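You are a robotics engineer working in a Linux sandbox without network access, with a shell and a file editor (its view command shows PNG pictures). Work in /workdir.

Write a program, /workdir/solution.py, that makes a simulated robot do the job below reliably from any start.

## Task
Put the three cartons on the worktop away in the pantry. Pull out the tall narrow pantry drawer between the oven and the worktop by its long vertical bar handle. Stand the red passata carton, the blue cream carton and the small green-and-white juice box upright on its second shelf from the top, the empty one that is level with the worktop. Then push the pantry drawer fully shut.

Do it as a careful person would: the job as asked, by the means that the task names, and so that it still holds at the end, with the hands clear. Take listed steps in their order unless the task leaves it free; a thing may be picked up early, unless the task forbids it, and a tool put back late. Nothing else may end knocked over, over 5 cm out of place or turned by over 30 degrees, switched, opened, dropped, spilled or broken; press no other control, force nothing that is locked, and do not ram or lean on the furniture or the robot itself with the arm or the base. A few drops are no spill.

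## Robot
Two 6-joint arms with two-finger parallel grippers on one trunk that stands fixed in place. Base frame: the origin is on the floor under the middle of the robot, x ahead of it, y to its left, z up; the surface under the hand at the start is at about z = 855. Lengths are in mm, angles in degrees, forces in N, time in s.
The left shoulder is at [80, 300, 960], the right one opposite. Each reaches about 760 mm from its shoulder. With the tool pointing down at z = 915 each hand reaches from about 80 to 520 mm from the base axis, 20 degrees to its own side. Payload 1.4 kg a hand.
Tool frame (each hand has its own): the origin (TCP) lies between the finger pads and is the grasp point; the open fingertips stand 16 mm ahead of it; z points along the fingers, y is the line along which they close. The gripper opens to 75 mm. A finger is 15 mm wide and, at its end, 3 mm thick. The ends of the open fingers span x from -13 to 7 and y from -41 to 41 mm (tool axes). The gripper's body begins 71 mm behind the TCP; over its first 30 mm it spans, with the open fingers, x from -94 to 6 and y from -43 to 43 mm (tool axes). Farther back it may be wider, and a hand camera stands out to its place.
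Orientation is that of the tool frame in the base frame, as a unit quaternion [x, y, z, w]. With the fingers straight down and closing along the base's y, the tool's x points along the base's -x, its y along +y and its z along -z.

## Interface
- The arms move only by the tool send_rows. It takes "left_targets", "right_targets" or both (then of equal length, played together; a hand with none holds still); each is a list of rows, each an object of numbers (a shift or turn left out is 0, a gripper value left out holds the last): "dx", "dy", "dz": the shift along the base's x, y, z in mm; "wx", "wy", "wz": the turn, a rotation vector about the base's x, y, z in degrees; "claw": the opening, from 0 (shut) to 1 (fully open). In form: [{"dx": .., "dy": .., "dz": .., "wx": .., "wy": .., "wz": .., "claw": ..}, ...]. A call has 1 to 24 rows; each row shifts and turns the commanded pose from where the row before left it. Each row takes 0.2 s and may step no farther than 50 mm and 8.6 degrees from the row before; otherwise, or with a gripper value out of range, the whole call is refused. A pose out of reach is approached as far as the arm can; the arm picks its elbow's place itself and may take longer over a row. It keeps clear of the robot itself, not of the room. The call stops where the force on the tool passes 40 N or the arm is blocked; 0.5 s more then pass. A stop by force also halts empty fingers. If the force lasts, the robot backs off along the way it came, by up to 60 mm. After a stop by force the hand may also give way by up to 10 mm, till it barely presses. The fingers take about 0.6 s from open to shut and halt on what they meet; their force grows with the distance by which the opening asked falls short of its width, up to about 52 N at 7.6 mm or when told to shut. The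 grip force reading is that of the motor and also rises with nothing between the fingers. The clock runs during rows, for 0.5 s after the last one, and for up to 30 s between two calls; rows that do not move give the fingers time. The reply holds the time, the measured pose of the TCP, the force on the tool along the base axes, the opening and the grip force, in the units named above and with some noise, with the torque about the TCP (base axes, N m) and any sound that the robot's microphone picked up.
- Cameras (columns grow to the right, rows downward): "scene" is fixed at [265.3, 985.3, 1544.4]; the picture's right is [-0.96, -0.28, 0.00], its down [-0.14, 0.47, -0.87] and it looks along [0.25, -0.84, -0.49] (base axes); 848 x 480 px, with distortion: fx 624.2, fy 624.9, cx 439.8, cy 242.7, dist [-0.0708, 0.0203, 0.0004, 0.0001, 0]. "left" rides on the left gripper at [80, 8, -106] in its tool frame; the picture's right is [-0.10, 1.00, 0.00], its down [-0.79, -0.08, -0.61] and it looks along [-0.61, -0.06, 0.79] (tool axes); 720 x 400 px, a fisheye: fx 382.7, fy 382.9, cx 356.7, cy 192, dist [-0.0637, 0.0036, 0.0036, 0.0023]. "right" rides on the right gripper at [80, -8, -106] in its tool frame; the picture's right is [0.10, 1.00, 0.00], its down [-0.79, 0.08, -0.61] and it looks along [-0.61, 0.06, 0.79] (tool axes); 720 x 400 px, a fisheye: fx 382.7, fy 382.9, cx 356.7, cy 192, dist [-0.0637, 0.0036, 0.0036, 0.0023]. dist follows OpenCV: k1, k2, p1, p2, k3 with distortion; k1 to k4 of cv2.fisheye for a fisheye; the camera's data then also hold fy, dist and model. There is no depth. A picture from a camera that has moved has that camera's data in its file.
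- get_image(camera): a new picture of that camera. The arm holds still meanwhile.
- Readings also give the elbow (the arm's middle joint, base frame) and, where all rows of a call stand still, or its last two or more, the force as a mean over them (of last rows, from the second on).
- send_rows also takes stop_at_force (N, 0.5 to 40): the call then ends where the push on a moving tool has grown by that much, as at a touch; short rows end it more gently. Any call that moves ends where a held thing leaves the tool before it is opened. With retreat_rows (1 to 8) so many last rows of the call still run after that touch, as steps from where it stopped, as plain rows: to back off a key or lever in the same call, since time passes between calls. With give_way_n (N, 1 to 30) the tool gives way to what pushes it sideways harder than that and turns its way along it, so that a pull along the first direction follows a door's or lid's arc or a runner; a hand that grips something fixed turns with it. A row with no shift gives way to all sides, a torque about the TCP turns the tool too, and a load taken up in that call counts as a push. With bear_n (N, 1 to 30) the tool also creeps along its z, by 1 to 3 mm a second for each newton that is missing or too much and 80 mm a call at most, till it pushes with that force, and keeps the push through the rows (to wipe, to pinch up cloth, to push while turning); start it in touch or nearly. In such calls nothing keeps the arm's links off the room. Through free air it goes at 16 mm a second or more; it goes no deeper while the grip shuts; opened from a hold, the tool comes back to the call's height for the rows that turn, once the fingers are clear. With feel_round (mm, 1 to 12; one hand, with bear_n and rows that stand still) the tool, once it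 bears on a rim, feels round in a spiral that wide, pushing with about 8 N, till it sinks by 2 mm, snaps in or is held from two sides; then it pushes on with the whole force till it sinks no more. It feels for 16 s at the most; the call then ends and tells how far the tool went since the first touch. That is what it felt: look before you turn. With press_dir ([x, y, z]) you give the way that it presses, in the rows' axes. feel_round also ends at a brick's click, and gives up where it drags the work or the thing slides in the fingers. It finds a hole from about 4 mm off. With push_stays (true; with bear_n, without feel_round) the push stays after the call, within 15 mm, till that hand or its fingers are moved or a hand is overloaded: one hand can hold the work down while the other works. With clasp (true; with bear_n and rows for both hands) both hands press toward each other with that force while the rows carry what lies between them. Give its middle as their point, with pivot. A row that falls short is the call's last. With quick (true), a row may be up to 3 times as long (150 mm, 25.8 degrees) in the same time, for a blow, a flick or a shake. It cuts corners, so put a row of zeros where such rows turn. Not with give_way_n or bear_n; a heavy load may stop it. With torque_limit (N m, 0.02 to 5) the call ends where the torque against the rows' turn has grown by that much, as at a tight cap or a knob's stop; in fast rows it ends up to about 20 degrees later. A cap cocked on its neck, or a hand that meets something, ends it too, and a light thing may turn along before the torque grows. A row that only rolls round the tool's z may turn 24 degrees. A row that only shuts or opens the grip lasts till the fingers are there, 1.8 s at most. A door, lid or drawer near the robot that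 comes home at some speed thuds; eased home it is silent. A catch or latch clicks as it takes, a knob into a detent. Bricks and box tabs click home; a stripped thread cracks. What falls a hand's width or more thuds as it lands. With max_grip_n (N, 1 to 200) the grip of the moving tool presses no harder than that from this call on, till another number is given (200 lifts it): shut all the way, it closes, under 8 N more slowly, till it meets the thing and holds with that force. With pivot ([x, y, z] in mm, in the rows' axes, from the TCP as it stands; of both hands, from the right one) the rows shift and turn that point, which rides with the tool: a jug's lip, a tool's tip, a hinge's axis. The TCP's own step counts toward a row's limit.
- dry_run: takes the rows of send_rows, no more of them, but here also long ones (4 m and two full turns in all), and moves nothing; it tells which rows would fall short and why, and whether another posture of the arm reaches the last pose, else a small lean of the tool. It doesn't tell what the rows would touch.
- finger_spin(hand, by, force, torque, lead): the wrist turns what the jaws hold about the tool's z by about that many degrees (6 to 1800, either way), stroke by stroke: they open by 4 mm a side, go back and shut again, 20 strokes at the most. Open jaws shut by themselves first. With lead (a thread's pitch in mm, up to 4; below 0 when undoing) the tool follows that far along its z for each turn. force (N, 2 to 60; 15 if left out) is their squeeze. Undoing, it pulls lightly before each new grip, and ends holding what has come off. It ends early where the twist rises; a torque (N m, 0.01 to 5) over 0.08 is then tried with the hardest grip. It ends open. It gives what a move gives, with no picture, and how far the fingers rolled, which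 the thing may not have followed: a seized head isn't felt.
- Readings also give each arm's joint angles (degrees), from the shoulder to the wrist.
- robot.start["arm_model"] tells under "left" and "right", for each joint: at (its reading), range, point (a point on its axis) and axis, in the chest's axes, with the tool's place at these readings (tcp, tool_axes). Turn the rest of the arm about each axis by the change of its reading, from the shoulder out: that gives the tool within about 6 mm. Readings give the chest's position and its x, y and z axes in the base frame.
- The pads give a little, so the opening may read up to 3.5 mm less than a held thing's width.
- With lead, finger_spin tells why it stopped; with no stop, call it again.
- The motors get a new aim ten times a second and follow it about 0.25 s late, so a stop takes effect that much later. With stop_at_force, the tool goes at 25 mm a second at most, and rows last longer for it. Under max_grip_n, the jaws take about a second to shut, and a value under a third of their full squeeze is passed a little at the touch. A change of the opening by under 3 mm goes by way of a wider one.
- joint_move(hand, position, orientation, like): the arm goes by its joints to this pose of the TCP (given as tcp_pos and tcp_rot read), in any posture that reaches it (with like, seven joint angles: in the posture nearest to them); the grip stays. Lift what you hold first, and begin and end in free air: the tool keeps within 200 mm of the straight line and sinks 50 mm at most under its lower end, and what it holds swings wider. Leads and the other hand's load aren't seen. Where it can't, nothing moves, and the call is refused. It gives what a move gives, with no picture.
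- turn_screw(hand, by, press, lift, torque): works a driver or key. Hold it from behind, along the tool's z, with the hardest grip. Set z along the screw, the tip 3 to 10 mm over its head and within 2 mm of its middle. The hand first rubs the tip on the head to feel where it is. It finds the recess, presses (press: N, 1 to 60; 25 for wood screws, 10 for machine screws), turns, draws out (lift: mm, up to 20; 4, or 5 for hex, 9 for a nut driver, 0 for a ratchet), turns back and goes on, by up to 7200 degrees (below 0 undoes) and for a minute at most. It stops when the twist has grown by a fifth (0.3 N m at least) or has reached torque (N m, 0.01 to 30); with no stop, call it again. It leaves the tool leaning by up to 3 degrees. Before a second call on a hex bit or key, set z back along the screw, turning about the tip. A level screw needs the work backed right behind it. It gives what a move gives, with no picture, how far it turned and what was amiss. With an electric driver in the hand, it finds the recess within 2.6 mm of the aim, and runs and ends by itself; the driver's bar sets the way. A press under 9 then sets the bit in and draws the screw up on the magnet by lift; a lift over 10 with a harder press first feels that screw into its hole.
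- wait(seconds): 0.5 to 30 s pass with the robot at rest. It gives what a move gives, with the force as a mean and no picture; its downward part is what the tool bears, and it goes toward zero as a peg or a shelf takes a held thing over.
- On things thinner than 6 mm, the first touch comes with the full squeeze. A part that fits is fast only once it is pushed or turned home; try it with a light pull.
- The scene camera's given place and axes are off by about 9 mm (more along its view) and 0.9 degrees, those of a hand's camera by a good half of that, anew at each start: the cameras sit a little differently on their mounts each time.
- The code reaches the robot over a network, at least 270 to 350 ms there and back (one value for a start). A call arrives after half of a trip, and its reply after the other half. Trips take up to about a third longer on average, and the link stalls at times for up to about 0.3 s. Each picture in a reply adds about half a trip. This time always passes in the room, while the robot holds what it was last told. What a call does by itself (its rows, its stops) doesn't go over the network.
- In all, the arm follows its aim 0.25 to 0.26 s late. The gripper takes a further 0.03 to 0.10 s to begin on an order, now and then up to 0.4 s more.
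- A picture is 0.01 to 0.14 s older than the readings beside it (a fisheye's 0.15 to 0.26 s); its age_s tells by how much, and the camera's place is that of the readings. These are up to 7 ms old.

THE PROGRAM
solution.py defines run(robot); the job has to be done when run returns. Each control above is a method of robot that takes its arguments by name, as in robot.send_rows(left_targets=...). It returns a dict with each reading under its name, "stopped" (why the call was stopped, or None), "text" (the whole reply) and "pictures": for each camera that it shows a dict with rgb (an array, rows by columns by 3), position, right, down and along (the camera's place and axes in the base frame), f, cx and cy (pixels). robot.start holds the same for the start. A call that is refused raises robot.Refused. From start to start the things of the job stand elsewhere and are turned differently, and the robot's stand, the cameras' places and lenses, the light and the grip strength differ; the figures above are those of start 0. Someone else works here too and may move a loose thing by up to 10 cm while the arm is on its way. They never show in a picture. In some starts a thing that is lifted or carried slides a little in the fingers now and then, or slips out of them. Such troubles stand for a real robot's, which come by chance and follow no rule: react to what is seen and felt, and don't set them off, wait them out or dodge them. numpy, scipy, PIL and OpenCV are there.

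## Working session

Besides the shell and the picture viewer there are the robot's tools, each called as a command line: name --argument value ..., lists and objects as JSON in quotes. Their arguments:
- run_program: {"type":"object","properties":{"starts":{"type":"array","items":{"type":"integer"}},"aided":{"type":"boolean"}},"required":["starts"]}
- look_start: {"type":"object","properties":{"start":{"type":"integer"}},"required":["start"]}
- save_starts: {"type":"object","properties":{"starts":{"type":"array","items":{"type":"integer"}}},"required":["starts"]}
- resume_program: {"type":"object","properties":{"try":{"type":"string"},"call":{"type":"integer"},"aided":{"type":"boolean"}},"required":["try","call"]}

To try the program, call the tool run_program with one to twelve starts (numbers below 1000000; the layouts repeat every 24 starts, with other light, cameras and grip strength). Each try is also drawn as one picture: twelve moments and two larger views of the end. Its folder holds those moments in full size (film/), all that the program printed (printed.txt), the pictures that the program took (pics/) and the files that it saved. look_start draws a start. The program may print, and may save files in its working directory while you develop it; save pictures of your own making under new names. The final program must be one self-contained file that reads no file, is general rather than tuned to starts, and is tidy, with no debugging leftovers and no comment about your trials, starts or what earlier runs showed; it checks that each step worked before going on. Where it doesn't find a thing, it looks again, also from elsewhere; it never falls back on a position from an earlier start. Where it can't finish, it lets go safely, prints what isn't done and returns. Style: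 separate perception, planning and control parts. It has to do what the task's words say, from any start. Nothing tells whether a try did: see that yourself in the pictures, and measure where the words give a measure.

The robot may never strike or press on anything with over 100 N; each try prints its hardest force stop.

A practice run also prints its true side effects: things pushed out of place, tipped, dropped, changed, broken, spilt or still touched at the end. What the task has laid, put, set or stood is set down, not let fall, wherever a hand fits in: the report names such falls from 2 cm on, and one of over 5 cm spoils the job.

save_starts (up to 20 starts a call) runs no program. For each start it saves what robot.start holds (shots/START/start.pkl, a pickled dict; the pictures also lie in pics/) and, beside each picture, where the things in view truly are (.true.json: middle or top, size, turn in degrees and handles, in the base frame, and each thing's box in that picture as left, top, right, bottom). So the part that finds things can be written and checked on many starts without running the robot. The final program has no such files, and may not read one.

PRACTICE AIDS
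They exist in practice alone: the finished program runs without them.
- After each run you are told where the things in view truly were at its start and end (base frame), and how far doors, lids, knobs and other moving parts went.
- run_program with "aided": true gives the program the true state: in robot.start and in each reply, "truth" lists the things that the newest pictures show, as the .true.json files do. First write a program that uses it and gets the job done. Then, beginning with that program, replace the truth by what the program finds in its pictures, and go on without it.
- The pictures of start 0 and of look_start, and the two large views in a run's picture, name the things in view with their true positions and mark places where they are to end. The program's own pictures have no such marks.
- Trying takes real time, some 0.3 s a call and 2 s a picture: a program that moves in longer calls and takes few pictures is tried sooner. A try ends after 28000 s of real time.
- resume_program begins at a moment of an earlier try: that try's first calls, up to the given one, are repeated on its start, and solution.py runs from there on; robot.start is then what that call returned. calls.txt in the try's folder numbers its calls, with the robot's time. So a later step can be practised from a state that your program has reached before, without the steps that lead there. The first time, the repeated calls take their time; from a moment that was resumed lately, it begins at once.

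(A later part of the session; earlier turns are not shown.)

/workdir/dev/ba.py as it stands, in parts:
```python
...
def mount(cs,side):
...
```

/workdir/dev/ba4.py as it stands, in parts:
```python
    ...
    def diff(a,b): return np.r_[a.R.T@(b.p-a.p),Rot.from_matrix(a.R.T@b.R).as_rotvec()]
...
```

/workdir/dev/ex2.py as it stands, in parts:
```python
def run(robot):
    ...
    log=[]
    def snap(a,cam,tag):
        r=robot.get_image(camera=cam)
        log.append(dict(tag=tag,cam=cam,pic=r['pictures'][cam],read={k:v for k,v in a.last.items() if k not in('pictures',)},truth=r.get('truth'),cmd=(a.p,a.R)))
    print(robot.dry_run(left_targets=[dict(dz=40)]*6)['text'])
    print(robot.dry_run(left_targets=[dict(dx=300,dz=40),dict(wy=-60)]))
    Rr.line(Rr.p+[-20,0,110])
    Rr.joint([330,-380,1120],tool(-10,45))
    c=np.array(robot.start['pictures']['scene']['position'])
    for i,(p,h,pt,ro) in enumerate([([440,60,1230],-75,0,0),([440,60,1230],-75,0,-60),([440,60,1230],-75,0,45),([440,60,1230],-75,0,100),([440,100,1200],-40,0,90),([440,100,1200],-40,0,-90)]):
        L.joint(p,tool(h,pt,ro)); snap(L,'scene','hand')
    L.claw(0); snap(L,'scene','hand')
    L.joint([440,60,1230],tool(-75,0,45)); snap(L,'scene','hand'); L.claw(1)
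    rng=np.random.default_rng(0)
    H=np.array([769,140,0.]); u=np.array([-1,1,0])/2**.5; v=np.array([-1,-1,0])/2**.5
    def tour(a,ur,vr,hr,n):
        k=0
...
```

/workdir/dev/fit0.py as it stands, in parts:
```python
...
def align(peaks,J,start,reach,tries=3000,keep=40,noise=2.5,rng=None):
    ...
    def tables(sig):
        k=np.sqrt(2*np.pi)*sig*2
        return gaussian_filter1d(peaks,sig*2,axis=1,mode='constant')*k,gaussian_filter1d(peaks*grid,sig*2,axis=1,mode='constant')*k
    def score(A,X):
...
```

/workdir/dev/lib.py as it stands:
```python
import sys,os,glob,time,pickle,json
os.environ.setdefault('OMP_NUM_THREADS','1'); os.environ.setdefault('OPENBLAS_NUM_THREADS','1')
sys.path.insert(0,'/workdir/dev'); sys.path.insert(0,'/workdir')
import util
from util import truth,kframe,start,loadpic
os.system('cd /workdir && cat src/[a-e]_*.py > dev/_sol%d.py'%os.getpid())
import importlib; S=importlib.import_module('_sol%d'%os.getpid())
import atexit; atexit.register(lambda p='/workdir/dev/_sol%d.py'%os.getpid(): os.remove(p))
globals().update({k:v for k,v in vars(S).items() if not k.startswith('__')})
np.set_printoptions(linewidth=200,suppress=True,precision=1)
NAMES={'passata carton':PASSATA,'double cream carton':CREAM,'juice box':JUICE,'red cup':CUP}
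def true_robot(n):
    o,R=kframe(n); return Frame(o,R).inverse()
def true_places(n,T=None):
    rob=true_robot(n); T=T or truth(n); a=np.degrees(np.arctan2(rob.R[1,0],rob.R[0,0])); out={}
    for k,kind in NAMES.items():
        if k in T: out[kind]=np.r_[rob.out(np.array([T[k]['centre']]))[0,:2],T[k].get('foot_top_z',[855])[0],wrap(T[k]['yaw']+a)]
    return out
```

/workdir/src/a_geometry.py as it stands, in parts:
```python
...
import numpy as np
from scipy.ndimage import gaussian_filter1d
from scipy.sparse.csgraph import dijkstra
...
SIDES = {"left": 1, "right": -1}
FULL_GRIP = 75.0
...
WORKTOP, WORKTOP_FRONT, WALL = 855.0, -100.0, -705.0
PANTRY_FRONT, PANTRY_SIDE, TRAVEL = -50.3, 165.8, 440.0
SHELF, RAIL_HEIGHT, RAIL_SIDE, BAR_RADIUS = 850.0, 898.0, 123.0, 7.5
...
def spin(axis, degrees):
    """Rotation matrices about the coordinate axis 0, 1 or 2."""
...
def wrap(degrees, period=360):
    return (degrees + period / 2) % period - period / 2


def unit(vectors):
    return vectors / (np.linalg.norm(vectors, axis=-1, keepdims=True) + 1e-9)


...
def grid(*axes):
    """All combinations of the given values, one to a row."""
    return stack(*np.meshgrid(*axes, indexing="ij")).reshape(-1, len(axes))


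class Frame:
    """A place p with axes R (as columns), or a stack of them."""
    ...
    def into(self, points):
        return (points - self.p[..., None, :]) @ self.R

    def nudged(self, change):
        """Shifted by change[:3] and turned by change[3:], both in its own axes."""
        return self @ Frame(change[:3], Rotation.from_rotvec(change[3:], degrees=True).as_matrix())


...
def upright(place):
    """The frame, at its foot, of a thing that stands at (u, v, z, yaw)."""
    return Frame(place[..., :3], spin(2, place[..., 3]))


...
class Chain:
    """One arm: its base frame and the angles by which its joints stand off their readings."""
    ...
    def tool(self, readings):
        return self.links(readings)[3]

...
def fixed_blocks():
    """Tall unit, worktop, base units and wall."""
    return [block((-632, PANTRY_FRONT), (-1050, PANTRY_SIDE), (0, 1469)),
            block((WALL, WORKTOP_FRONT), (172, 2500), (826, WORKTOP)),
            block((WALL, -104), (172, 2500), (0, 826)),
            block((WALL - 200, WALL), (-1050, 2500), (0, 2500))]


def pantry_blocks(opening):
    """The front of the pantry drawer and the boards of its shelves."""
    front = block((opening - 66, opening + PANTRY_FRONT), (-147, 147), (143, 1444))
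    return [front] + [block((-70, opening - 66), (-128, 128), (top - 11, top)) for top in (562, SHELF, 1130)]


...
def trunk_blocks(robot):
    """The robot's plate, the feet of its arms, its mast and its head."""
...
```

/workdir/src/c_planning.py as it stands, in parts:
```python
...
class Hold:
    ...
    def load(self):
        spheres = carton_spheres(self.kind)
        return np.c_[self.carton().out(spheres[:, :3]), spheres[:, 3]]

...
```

```bash
cd /workdir
python3 - <<'EOF'
import pickle,sys
sys.path.insert(0,'dev')
from ba import *
V,m=pickle.load(open('dev/ba4.pkl','rb')); print({k:round(float(v),1) for k,v in m.items()})
EOF
cat > src/b_perception.py <<'EOF'
# ======================================================================================================
# Perception
# ======================================================================================================

DARK_LINE, ROD, BRIGHT_LINE, ANY_STEP = 2, 3, 4, 0


def reading_frame(reply, side):
    return Frame(reply[f"{side}_tcp_pos"], Rotation.from_quat(reply[f"{side}_tcp_rot"]).as_matrix())


def arm_chain(robot, side, offsets=np.zeros(6)):
    return Chain(robot @ Frame((60, 300 * SIDES[side], 960)), offsets)


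class View:
    """One picture with its lens. `given` is the camera's frame as the robot tells it."""

    def __init__(self, camera, picture):
        left, _, right = np.linalg.svd(np.array([picture["right"], picture["down"], picture["along"]]).T)
        self.camera, self.given = camera, Frame(picture["position"], left @ right)
        self.focal, self.centre = np.array([picture["f"], picture["fy"]]), np.array([picture["cx"], picture["cy"]])
        self.distortion, self.fisheye = np.array(picture["dist"], float), picture["model"] == "fisheye"
        self.rgb = np.asarray(picture["rgb"], np.float32)
        self.grey = self.rgb.mean(2)
        self.free = np.ones(self.grey.shape, np.float32)
        self.readings = {}

    def pixels(self, points):
        """Where points in the camera's frame show; far outside the picture for those that cannot."""
        k, z = self.distortion, points[..., 2]
        if self.fisheye:
            r = np.hypot(points[..., 0], points[..., 1]) + 1e-9
            angle = np.arctan2(r, z)
            xy = points[..., :2] * (angle * np.polyval([*k[::-1], 1], angle ** 2) / r)[..., None]
            unseen = angle > 1.3
        else:
            xy = points[..., :2] / np.maximum(z, 1)[..., None]
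            r2 = (xy ** 2).sum(-1, keepdims=True)
            shear = k[[3, 2]]
            xy = xy * (np.polyval([k[4], k[1], k[0], 1], r2) + 2 * (xy @ shear)[..., None]) + shear * r2
            unseen = (r2[..., 0] > 3) | (z < 1)
        return np.where(unseen[..., None], -1e4, xy * self.focal + self.centre)

    def rays(self, pixels):
        matrix = np.array([[self.focal[0], 0, self.centre[0]], [0, self.focal[1], self.centre[1]], [0, 0, 1]])
        undistort = cv2.fisheye.undistortPoints if self.fisheye else cv2.undistortPoints
        xy = undistort(np.asarray(pixels, float).reshape(-1, 1, 2), matrix, self.distortion)[:, 0]
        return unit(np.c_[xy, np.ones(len(xy))])

    def outline(self, points):
        """A mask of the pixels within the hull of these points of the camera's frame."""
        mask = np.zeros(self.grey.shape, np.uint8)
        pixels = self.pixels(points)
        pixels = pixels[pixels[:, 0] > -5e3].astype(np.int32)
        if len(pixels) > 2:
            cv2.fillConvexPoly(mask, cv2.convexHull(pixels), 1)
        return cv2.dilate(mask, np.ones((9, 9), np.uint8)).astype(bool)

    def mask_hand(self, mount, width):
        """Leave out the pixels that show the gripper itself or lie outside the lens's circle."""
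        finger = np.array([(-1, -1, 16), (12, -1, 17), (-16, -1, -5), (-37, -1, -38), (-60, -1, -70),
                           (12, 18, -52), (12, 24, -68), (9, 15, -85)]) + [0, width / 2, 0]
        rows, columns = np.indices(self.grey.shape)
        hidden = np.hypot(columns - self.centre[0], rows - self.centre[1]) > 370
        for part in (finger, finger * [1, -1, 1], grid([7.6], np.linspace(-60, 60, 7), (-64, -110))):
            hidden |= self.outline(mount.into(part))
        self.free = (~hidden).astype(np.float32)

    def share_of(self, colour):
        """For each pixel, from 0 to 1, how clearly it has this colour."""
        rgb = self.rgb / np.median(self.rgb[self.free > 0] / (self.grey[self.free > 0, None] + 1e-3), 0).clip(0.5, 2)
        channel, least = {"red": (0, 0.28), "green": (1, 0.08), "blue": (2, 0.12)}[colour]
        lead = rgb[..., channel] - np.delete(rgb, channel, 2).max(2)
        return np.clip(((lead - 3) / (rgb[..., channel] + 8) - least) / 0.14, 0, 1).astype(np.float32)


def sample(image, pixels):
    """The image's values at these pixels, 0 outside."""
    flat = pixels.reshape(-1, pixels.shape[-2], 2).astype(np.float32)
    parts = [cv2.remap(image, flat[i:i + 30000], None, cv2.INTER_LINEAR) for i in range(0, len(flat), 30000)]
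    return np.concatenate(parts).reshape(pixels.shape[:-1] + image.shape[2:])


def free_path(eye, directions, blocks):
    """How far each ray goes before it enters one of the blocks."""
    reach = np.full(len(directions), 1e4)
    for row in blocks:
        R = spin(2, row[6])
        half, start = row[3:6] + 0.85 * row[7] - 2, (eye - row[:3]) @ R
        inverse = 1 / (R.T @ directions.T + 1e-9)
        middle, span = -start[:, None] * inverse, half[:, None] * np.abs(inverse)
        enter, leave = (middle - span).max(0), (middle + span).min(0)
        reach = np.where((enter > 0) & (enter < leave), np.minimum(reach, enter), reach)
    return reach


# ---- straight edges: where the kitchen, the cameras and the hands are

def kitchen_edges(opening, eye):
    """Rows (one end, other end, darker side or 0, sort, whether it moves with the drawer) as seen from eye."""
    rows = []

    def edge(u, v, z, look, moves=False, faces=()):
        ends = np.array([np.broadcast_to(span, 2) for span in (u, v, z)], float).T + [opening * moves, 0, 0]
        if not faces or any(np.dot(eye - ends[0], face) > 0 for face in faces):
            rows.append([*ends.ravel(), *((0, 0, 0, look) if np.isscalar(look) else (*look, 1)), moves])

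    front, side, top = PANTRY_FRONT, PANTRY_SIDE, 1468.8
    edge(0, 0, (240, 1390), ROD, True)
    edge(front, -768.6, (875, 1444), (0, 1, 0))
    edge(front, (-768, -146), 875.1, (0, 0, 1))
    edge(-48.5, -230.8, (973, 1260), (0, 1, 0))
    edge(-48.5, (-669, -231), 972.5, (0, 0, -1))
    edge(front, -773, (143, 875), DARK_LINE)
    edge(front, (-750, -150), 746, DARK_LINE)
    edge(-48.2, (-1050, side), top, (1, 0, -1))
    edge((-631, -50), side, top, (0, 1, -1))
    edge(-631.6, side, (860, top), (1, 0, 0))
    edge((-631, -100), 172, WORKTOP, (0, -1, 1))
    edge(WORKTOP_FRONT, (172, 1400), WORKTOP, (1, 0, -1))
    edge(WORKTOP_FRONT, (196, 1400), 826.3, (1, 0, 1))
    edge(WALL, (172, 1400), WORKTOP, DARK_LINE)
    edge(-104.3, 196, (143, 800), (0, -1, 0))
    for z in (384, 677):
        edge(-104.3, (196, 1080), z, DARK_LINE)
    if eye[1] < 150:
        edge(front, side, (880, 1440), (-1, -1, 0))
    if opening < 40:
        edge(front, 145.3, (143, 1444), (0, 1, 0), True)
        edge(front, (-145, 145), 1443.8, (0, 0, 1), True)
        edge(front, -145.9, (875, 1444), (0, -1, 0))
        edge(front, -147.7, (143, 875), DARK_LINE)
        edge(front, (-1050, -150), 143, (0, 0, -1))
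        return np.array(rows)
    edge(front, 147, (200, 1440), ANY_STEP, True, [(1, 0, 0), (0, 1, 0)])
    edge(-66, 147, (200, 1440), ANY_STEP, True, [(-1, 0, 0), (0, 1, 0)])
    edge(-66, -147, (200, 1440), ANY_STEP, True, [(-1, 0, 0), (0, -1, 0)])
    edge(front, 147.4, (200, 1440), ANY_STEP, False, [(1, 0, 0), (0, -1, 0)])
    for sign in (1, -1):
        for z, up in ((562, 1), (839.6, -1), (SHELF, 1), (1119, -1), (1130, 1)):
            edge((-45, opening - 85), 128 * sign, z, ANY_STEP, False, [(0, sign, 0), (0, 0, up)])
        for z in (RAIL_HEIGHT, RAIL_HEIGHT + 280):
            edge((-45, opening - 85), RAIL_SIDE * sign, z, BRIGHT_LINE)
    return np.array(rows)


def finger_edges(side):
    """The outline of the open fingers as their own camera sees it, in the tool frame."""
    rows, half = [], FULL_GRIP / 2
    for sign in (1, -1):
        inner = [(x, sign * (half - 1.1), z) for x, z in ((-1.2, 12), (-15.7, -5), (-26.4, -22), (-36.9, -38))]
        outer = [(11.9, sign * (half + y), z) for y, z in ((-1.6, 14), (4.4, -18.4), (18.3, -51.8))]
        for line, dark in ((inner, sign), (outer, -sign)):
            rows += [[*a, *b, 0, dark, 0, 1, 0] for a, b in zip(line, line[1:])]
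    sign = SIDES[side]
    rows.append([7.6, 6 * sign, -64, 7.6, 26 * sign, -64, 0, 0, -1, 1, 0])
    rows.append([7.7, -2 * sign, -74, 7.7, -22 * sign, -74, 0, 0, -1, 1, 0])
    return np.array(rows)


class EdgeMarks:
    """Points every few pixels along the visible parts of a model's edges."""

    def __init__(self, view, frame, edges, blocks=()):
        points = np.linspace(edges[:, :3], edges[:, 3:6], 240, axis=1)[:, 3:-3]
        pixels = view.pixels(frame.into(points))
        run = np.minimum(np.linalg.norm(np.diff(pixels, axis=1, prepend=pixels[:, :1]), axis=2), 50).cumsum(1)
        chosen = (np.diff(run // 9, axis=1, prepend=0) > 0) & (sample(view.free, pixels) > 0.99)
        to_eye = points[chosen] - frame.p
        chosen[chosen] = free_path(frame.p, unit(to_eye), blocks) > np.linalg.norm(to_eye, axis=1) - 10
        edges = edges[np.nonzero(chosen)[0]]
        self.view, self.points, self.pixels, self.moves = view, points[chosen], pixels[chosen], edges[:, 10:]
        direction = unit(edges[:, 3:6] - edges[:, :3])
        self.along = unit(view.pixels(frame.into(self.points + direction)) - self.pixels)
        self.across = self.along[:, ::-1] * [-1, 1]
        self.sort = np.where(edges[:, 9] == 1, np.sign(self.offsets(frame, edges[:, 6:9])), edges[:, 9])
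        rim = unit(np.cross(direction, self.points - frame.p)) * BAR_RADIUS
        self.half_width = np.abs(self.offsets(frame, rim)) * (self.sort == ROD)

    def offsets(self, frame, shift=0.0):
        """How far the marks move across their edges with the camera at this frame."""
        return ((self.view.pixels(frame.into(self.points + shift)) - self.pixels) * self.across).sum(1)

    def peaks(self, reach):
        """For each mark, in half pixels from -reach to reach, where the picture has an edge of its sort."""
        pad = int(self.half_width.max()) + 3
        steps = np.arange(-reach - pad, reach + pad + 1.0)
        at = self.pixels[:, None] + steps[:, None] * self.across[:, None]
        rows = [sample(self.view.grey, at + k * self.along[:, None]) for k in (-3, -1.5, 0, 1.5, 3)]
        grey = np.mean(rows, 0)
        slope, curve = gaussian_filter1d(grey, 0.9, order=1), 1.5 * gaussian_filter1d(grey, 1.1, order=2)
        askew = gaussian_filter1d(np.abs(rows[4] + rows[3] - rows[1] - rows[0]) / 9, 1)
        sort = self.sort[:, None]
        strength = np.select([np.abs(sort) == 1, sort == DARK_LINE, sort == BRIGHT_LINE],
                             [-sort * slope, curve, -curve], np.abs(slope))
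        strength = np.maximum(strength - 0.7 * askew, 0) / (gaussian_filter1d(grey, 3) + 25)
        strength *= gaussian_filter1d(sample(self.view.free, at), 1) > 0.99
        for i in np.flatnonzero(self.sort == ROD):
            flanks = [np.interp(steps + sign * self.half_width[i], steps, strength[i]) for sign in (1, -1)]
            strength[i] = np.sqrt(flanks[0] * flanks[1])
        a, b, c = strength[:, :-2], strength[:, 1:-1], strength[:, 2:]
        mark, step = np.nonzero((b > a) & (b >= c) & (b > 0.008) & (np.abs(steps[1:-1]) < reach - 1))
        a, b, c = a[mark, step], b[mark, step], c[mark, step]
        where = 2 * (steps[step + 1] + 0.5 * (a - c) / (a - 2 * b + c) + reach)
        weight, low = b * b / (b * b + 0.03 ** 2), where.astype(int)
        table = np.zeros((len(self.pixels), 4 * reach + 2))
        np.add.at(table, (mark, low), weight * (1 - where + low))
        np.add.at(table, (mark, low + 1), weight * (where - low))
        return table


def align(peaks, slopes, start, tries, noise):
    """Find the standard normal x that best lays marks, moved by slopes @ (x - start), on their peaks.
    Returns x, its information matrix, a score and each mark's support."""
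    reach = peaks.shape[1] // 4
    places, marks, size = np.arange(peaks.shape[1]) / 2 - reach, np.arange(len(peaks)), len(start)

    def blurred(table, width):
        return gaussian_filter1d(table, 2 * width, mode="constant") * 2 * width * np.sqrt(2 * np.pi)

    def lookup(table, xs):
        return table[marks, np.clip(np.round(2 * ((xs - start) @ slopes.T + reach)).astype(int), 0, len(places) - 1)]

    def scores(table, xs):
        return (np.log1p(np.minimum(lookup(table, xs), 1) / 0.3) - 0.35).sum(1) - (xs ** 2).sum(1)

    xs, widths = start[None], [1.5, 1.0]
    if tries:
        xs = np.vstack([xs, np.random.default_rng(0).normal(size=(tries, size))])
        xs = xs[np.argsort(-scores(blurred(peaks, max(2, reach / 10)), xs))[:30]]
        widths = [w for w in (6, 4, 3, 2) if w <= max(2, reach / 8)] + widths
    for width in widths:
        mass, moment = blurred(peaks, width), blurred(peaks * places, width)
        for _ in range(4):
            support = lookup(mass, xs)
            target = lookup(moment, xs) / (support + 1e-6) + slopes @ start
            weight = support / (support + 0.3) / noise ** 2
            information = (slopes.T * weight[:, None]) @ slopes + np.eye(size)
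            xs = np.linalg.solve(information, ((weight * target) @ slopes)[..., None])[..., 0]
    score = scores(mass, xs)
    best = np.argmax(score)
    return xs[best], information[best], score[best], support[best]


def fit_mount(side, mount, views):
    """Correct a hand camera's frame in the tool frame by the fingers that it sees."""
    spread, x = np.array([3, 3, 6, 0.3, 0.3, 0.3]), np.zeros(6)
    whole = copy.copy(views[0])
    whole.free = np.ones_like(whole.free)
    for tries in (3000, 0):
        marks = EdgeMarks(whole, mount.nudged(x * spread), finger_edges(side))
        slopes = np.transpose([marks.offsets(mount.nudged((x + 0.1 * step) * spread)) * 10 for step in np.eye(6)])
        peaks = 0
        for view in views:
            whole.grey = view.grey
            peaks = peaks + marks.peaks(40) / len(views)
        x = align(peaks, slopes, x, tries, 1.0)[0]
    return mount.nudged(x * spread)


def offset_covariance():
    """Joints stand off their readings by a few degrees, in ways that mostly cancel at the fingertips."""
    chain, spread = Chain(), np.diag(np.array([1.2, 2.5, 2.5, 3.0, 2.5, 2.5]) ** 2)
    middle = np.array([0, 27, 93, 60, 0, 0])
    slopes = (chain.tool(middle + np.eye(6)).p - chain.tool(middle).p).T
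    return np.linalg.inv(np.linalg.inv(spread) + slopes.T @ slopes / 14 ** 2)


class Layout:
    """A Gaussian estimate of where the robot stands in the kitchen, how the scene camera and the joints
    differ from what is told of them, and how far the pantry is open."""
    PARTS = {"robot": slice(0, 3), "scene": slice(3, 9), "left": slice(9, 15), "right": slice(15, 21),
             "opening": slice(21, 22)}

    def __init__(self, stand, mounts):
        self.mean, self.mounts, self.score = np.r_[stand, np.zeros(19)], mounts, 0.0
        self.cov = block_diag(np.diag(np.array([20, 20, 1.5, 5, 5, 10, 0.6, 0.6, 0.6]) ** 2),
                              offset_covariance(), offset_covariance(), 0.25)

    @property
    def robot(self):
        return upright(np.insert(self.mean[:3], 2, 0))

    @property
    def opening(self):
        return self.mean[-1]

    def chain(self, side):
        return arm_chain(self.robot, side, self.mean[self.PARTS[side]])

    def frame(self, view):
        """Where the picture was taken from."""
        if view.camera == "scene":
            return (self.robot @ view.given).nudged(self.mean[self.PARTS["scene"]])
        return self.chain(view.camera).tool(view.readings[view.camera]) @ self.mounts[view.camera]

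    def changed(self, **values):
        layout = copy.copy(self)
        vars(layout).update(values)
        return layout

    def loosened(self, part, spread):
        extra = np.zeros(len(self.mean))
        extra[self.PARTS[part]] = np.square(spread)
        return self.changed(cov=self.cov + np.diag(extra))

    def opened(self, opening, spread):
        return self.changed(mean=np.r_[self.mean[:-1], opening], cov=block_diag(self.cov[:-1, :-1], spread ** 2))

    def screens(self, view):
        """What may hide something from this camera, apart from loose things."""
        blocks = fixed_blocks() + pantry_blocks(max(self.opening, 0.0)) + trunk_blocks(self.robot)
        for side, readings in view.readings.items():
            if side != view.camera:
                blocks += self.chain(side).blocks(readings)
        return blocks

    def fitted(self, view, things=()):
        """The estimate improved by the kitchen's edges in the picture, and the share of them that was found."""
        if view.camera != "scene":
            self = self.loosened(view.camera, (0.15, 0.2, 0.25, 0.25, 0.25, 0.25))
        root, x, layout = np.linalg.cholesky(self.cov), np.zeros(len(self.mean)), self
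        for tries in (3000, 0):
            frame = layout.frame(view)
            marks = EdgeMarks(view, frame, kitchen_edges(layout.opening, frame.p), layout.screens(view) + list(things))
            if len(marks.points) < 15:
                return self, 0.0
            probes = [layout.changed(mean=layout.mean + 0.02 * step) for step in root.T]
            slopes = np.transpose([50 * marks.offsets(probe.frame(view), marks.moves * [probe.opening - layout.opening, 0, 0])
                                   for probe in probes])
            reach = int(np.clip(3 * np.percentile(np.linalg.norm(slopes, axis=1), 80), 10, 64)) if tries else 8
            x, information, score, support = align(marks.peaks(reach), slopes, x, tries, 2.5)
            layout = self.changed(mean=self.mean + root @ x, cov=root @ np.linalg.solve(information, root.T),
                                  score=self.score + score)
        found = np.mean(support > 0.2)
        return (layout if found > 0.3 else self), found

    def calibrated(self, views):
        """Fit all pictures. Each gets a turn to go first, so that one false match cannot mislead the rest."""
        results = []
        for first in range(len(views)):
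            layout = self
            for view in views[first:] + views[:first]:
                layout = layout.fitted(view)[0]
            results.append(layout)
        return max(results, key=lambda layout: layout.score)


def kitchen_yaws(view):
    """Ways in which the robot may face, from the directions of level lines in the picture."""
    lines = cv2.createLineSegmentDetector().detect(view.grey.astype(np.uint8))[0][:, 0]
    ends = [view.rays(lines[:, i:i + 2]) @ view.given.R.T for i in (0, 2)]
    normal = unit(np.cross(*ends))
    length = np.linalg.norm(lines[:, :2] - lines[:, 2:], axis=1)
    level = (np.abs(normal[:, 2]) > 0.15) & (np.abs(normal[:, 2]) < 0.97) & (length > 20)
    angles = np.degrees(np.arctan2(normal[level, 1], normal[level, 0])) % 90
    votes = gaussian_filter1d(np.histogram(angles, 180, (0, 90), weights=length[level])[0], 2, mode="wrap")
    tops = np.flatnonzero((votes > np.roll(votes, 1)) & (votes >= np.roll(votes, -1)))
    tops = tops[np.argsort(-votes[tops])[:3]] / 2 + 0.25
    return [yaw for top in tops for yaw in -top - np.arange(0, 360, 90) if -215 < yaw < -55]


def find_kitchen(view, mounts):
    """Layouts that fit the scene picture, the best first."""
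    grey = np.log(cv2.GaussianBlur(view.grey, (0, 0), 1) + 25)
    dx, dy = cv2.Sobel(grey, -1, 1, 0) / 8, cv2.Sobel(grey, -1, 0, 1) / 8
    strength, facing = np.minimum(np.hypot(dx, dy) / 0.04, 1), np.degrees(np.arctan2(dy, dx))
    maps = []
    for angle in np.arange(0, 360, 15):
        lines = cv2.blur(strength * (np.abs(wrap(facing - angle)) < 15), (3, 3))
        maps.append(cv2.GaussianBlur(cv2.dilate(lines, np.ones((11, 11), np.uint8)), (0, 0), 3))
    maps, guesses = np.array(maps), []
    for yaw in kitchen_yaws(view):
        stands = grid(np.arange(100, 900, 14), np.arange(-300, 1000, 14), [0], [yaw])
        camera = upright(stands) @ view.given
        edges = kitchen_edges(0, np.array([500, 500, 1500]))
        points = np.linspace(edges[:, :3], edges[:, 3:6], 14, axis=1)[:, 1:-1].reshape(-1, 3)
        edges = np.repeat(edges, 12, 0)
        pixels = view.pixels(camera.into(points))
        along = view.pixels(camera.into(points + (edges[:, 3:6] - edges[:, :3]) / 13)) - pixels
        darker = view.pixels(camera.into(points + edges[:, 6:9])) - pixels
        flip = along[..., 0] * darker[..., 1] > along[..., 1] * darker[..., 0]
        bins = np.round(np.degrees(np.arctan2(along[..., 1], along[..., 0])) / 15 + 6 + 12 * flip).astype(int) % 24
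        inside = ((pixels > 0) & (pixels < np.array(grey.shape[::-1]) - 1)).all(-1)
        column, row = np.moveaxis(pixels * inside[..., None], -1, 0).astype(int)
        weight = inside * np.minimum(np.linalg.norm(along, axis=-1), 40)
        score = ((maps[bins, row, column] - 0.15) * weight).sum(1)
        for _ in range(5):
            best = np.argmax(score)
            guesses.append((score[best], stands[best, [0, 1, 3]]))
            score[np.linalg.norm(stands - stands[best], axis=1) < 45] = -np.inf
    guesses.sort(key=lambda guess: -guess[0])
    layouts = [Layout(stand, mounts).fitted(view)[0] for _, stand in guesses[:12]]
    return sorted(layouts, key=lambda layout: -layout.score)


EOF
sed -i 's/^from scipy.ndimage import/from scipy.linalg import block_diag\nfrom scipy.ndimage import/' src/a_geometry.py
cat >> dev/lib.py <<'EOF'
def mkview(cam,pic,read):
    v=View(cam,pic)
    for s in SIDES: v.readings[s]=arm_chain(Frame(),s).readings(reading_frame(read,s))
    return v
def mounts_of(s): return {h:reading_frame(s,h).inverse()@View(h,s['pictures'][h]).given for h in SIDES}
def stand_of(n):
    r=true_robot(n); return np.r_[r.p[:2],np.degrees(np.arctan2(r.R[1,0],r.R[0,0]))]
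def draw_edges(L,v,im=None):
    im=np.clip(v.rgb[...,::-1]*1.3,0,255).astype(np.uint8).copy() if im is None else im
    f=L.frame(v); m=EdgeMarks(v,f,kitchen_edges(L.opening,f.p),L.screens(v))
    for p in m.pixels: cv2.circle(im,tuple((p*8).astype(int)),8,(0,255,0),-1,shift=3)
    return im
def montage(ims,cols,path='pics/a.png',scale=1):
    h=max(i.shape[0] for i in ims); w=max(i.shape[1] for i in ims)
    ims=[np.pad(i,((0,h-i.shape[0]),(0,w-i.shape[1]),(0,0))) for i in ims]
    while len(ims)%cols: ims.append(ims[0]*0)
    im=np.vstack([np.hstack(ims[i:i+cols]) for i in range(0,len(ims),cols)])
    cv2.imwrite(path,cv2.resize(im,None,fx=scale,fy=scale,interpolation=cv2.INTER_AREA))
EOF
cat > dev/t_kitchen.py <<'EOF'
from lib import *
for n in map(int,sys.argv[1:]):
    s=start(n); t=time.time(); v=mkview('scene',s['pictures']['scene'],s)
    Ls=find_kitchen(v,mounts_of(s)); e=[L.mean[:3]-stand_of(n) for L in Ls]
    wrong=[L.score for L in Ls if np.abs((L.mean[:3]-Ls[0].mean[:3])*[1,1,10]).max()>30]
    print(n,'err',e[0],'score',round(Ls[0].score),'next',round(wrong[0]) if wrong else None,'nright',len(Ls)-len(wrong),'found %.2f'%Ls[0].fitted(v)[1],'sd',np.sqrt(np.diag(Ls[0].cov))[:3],np.round(kitchen_yaws(v)),'%.1fs'%(time.time()-t),flush=True)
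EOF
(python3 dev/t_kitchen.py $(seq 0 11) > /tmp/a.txt 2>&1 & python3 dev/t_kitchen.py $(seq 12 23) > /tmp/b.txt 2>&1; wait); cat /tmp/a.txt /tmp/b.txt
```

```text
{'uF': -50.3, 'uC': -72.0, 'vP': 145.3, 'vS': 165.9, 'uS': -53.2, 'zT': 1468.8, 'zU': 1447.0, 'zFt': 1443.8, 'uB': -631.6, 'uW': -100.1, 'zW2': 826.3, 'uWB': -705.0, 'vW': 172.7, 'uD': -104.3, 'zO': 875.1, 'vO': -145.9, 'zB': 142.9, 'zg1': 746.1, 'zd1': 677.0, 'zd2': 383.7, 'vD': 196.0, 'vwin': -230.8, 'zwin': 972.5, 'zwin2': 1260.0, 'uO': -48.5, 'zh1': 828.0, 'zh2': 700.0, 'zk1': 770.0, 'zk2': 620.0, 'uk': -70.0, 'uh': 0.0, 'vO2': -768.6, 'zOh': 1294.0, 'uOh': -10.0, 'vD2': 1080.0, 'vL': -1050.0, 'vg1': -147.7, 'vg2': -773.0, 'uT': -48.2, 'vT': 165.8, 'vS2': 165.0, 'zS': 850.0, 'zSu': 839.6, 'zJ': 1130.0, 'zJu': 1119.0, 'vSh': 127.8, 'vR': 122.8, 'zR': 897.6, 'uI': -65.2, 'uSh': -75.0, 'zL': 562.0, 'zRj': 1178.4, 'zRl': 607.9, 'vC': 147.4, 'uFo': -50.0, 'vFo': 148.8, 'rbar': 7.5, 'uS2': -50.7}
0 err [10.5  6.7 -0.5] score 366 next 150 nright 3 found 0.99 sd [10.3  7.4  0.5] [-136.  -91. -181.  -56. -146.] 6.9s
1 err [15.7 14.7  0.6] score 142 next 53 nright 2 found 0.78 sd [7.6 9.5 0.5] [ -90. -180. -114. -204. -111. -201.] 6.9s
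2 err [-4.9  8.3 -0.5] score 116 next 92 nright 6 found 0.98 sd [11.3 11.9  0.5] [-135.  -90. -180. -130.] 5.1s
3 err [14.1  5.4  0.5] score 216 next 20 nright 5 found 0.79 sd [6.3 8.9 0.5] [-135.  -88. -178. -114. -204.] 6.5s
4 err [11.6 -7.4  0.7] score 121 next 39 nright 7 found 0.95 sd [ 7.9 10.4  0.6] [-134.  -89. -179. -139.] 4.9s
5 err [ 0.   6.8 -0.2] score 263 next 44 nright 5 found 0.93 sd [5.9 6.9 0.6] [ -90. -180.  -65. -155. -145.] 6.8s
6 err [-11.8  -2.3   0.2] score 426 next 305 nright 4 found 0.98 sd [8.8 8.4 0.5] [-135.  -90. -180. -144.] 7.5s
7 err [-6.9  9.6 -0. ] score 393 next 154 nright 3 found 0.91 sd [10.1  7.4  0.5] [-135.  -90. -180. -127.] 6.1s
8 err [  0.  -16.7  -0.2] score 199 next 44 nright 3 found 0.75 sd [7.3 8.7 0.5] [-134.  -90. -180.  -60. -150.] 7.3s
9 err [-5.7 -6.6 -0.1] score 241 next 37 nright 3 found 0.88 sd [6.8 8.  0.5] [ -91. -181. -141. -117. -207.] 7.1s
10 err [5.2 9.9 0.3] score 331 next 157 nright 4 found 0.89 sd [5.5 5.7 0.6] [-135.  -90. -180.  -72. -162.] 7.8s
11 err [-14.6   0.3  -0.6] score 297 next 142 nright 4 found 0.88 sd [5.3 6.  0.6] [-136.  -90. -180.  -74. -164.] 6.9s
12 err [ 3.4  4.  -0.5] score 288 next 6 nright 5 found 0.89 sd [7.5 7.7 0.5] [-135.  -90. -180.  -85. -175.] 6.6s
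13 err [-15.  -17.   -0.5] score 119 next 75 nright 4 found 0.89 sd [ 9.4 11.   0.5] [-135. -143.  -90. -180.] 4.8s
14 err [ 6.6 -3.8  0.2] score 342 next 107 nright 5 found 0.96 sd [6.1 5.5 0.6] [-135. -127.  -92. -182.] 5.8s
15 err [-12.6  14.   -0.3] score 395 next 185 nright 4 found 0.93 sd [9.1 8.8 0.5] [-135.  -91. -181. -127.] 6.0s
16 err [ 8.   2.7 -0.2] score 247 next 139 nright 4 found 0.74 sd [6.9 8.8 0.5] [ -91. -181. -131. -125. -215.] 6.4s
17 err [ 3.5 10.5  0.2] score 144 next 104 nright 3 found 0.97 sd [ 7.3 10.   0.5] [-134.  -90. -180.  -93. -183.] 5.7s
18 err [-9.   0.3  0. ] score 467 next 220 nright 3 found 0.97 sd [8.6 7.4 0.5] [ -90. -180.  -76. -166. -108. -198.] 10.6s
19 err [-6.2  5.1 -0.1] score 369 next 63 nright 5 found 0.92 sd [6.  6.9 0.6] [-135. -121. -211.  -90. -180.] 7.8s
20 err [-12.7 -22.7   1.2] score 404 next 208 nright 5 found 0.92 sd [8.7 7.1 0.5] [-134.  -92. -182. -138.] 6.7s
21 err [ 2.9 -2.4  0.6] score 137 next 107 nright 4 found 0.84 sd [ 8.9 10.4  0.5] [-135.  -89. -179. -118. -208.] 7.0s
22 err [ 5.2 -5.7  0.5] score 279 next 51 nright 4 found 0.92 sd [5.7 6.6 0.6] [ -89. -179. -137. -145.] 6.6s
23 err [-2.7 -4.6 -0.2] score 359 next 57 nright 5 found 0.92 sd [6.  7.1 0.6] [-135.  -93. -183. -120. -210.] 7.7s
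```

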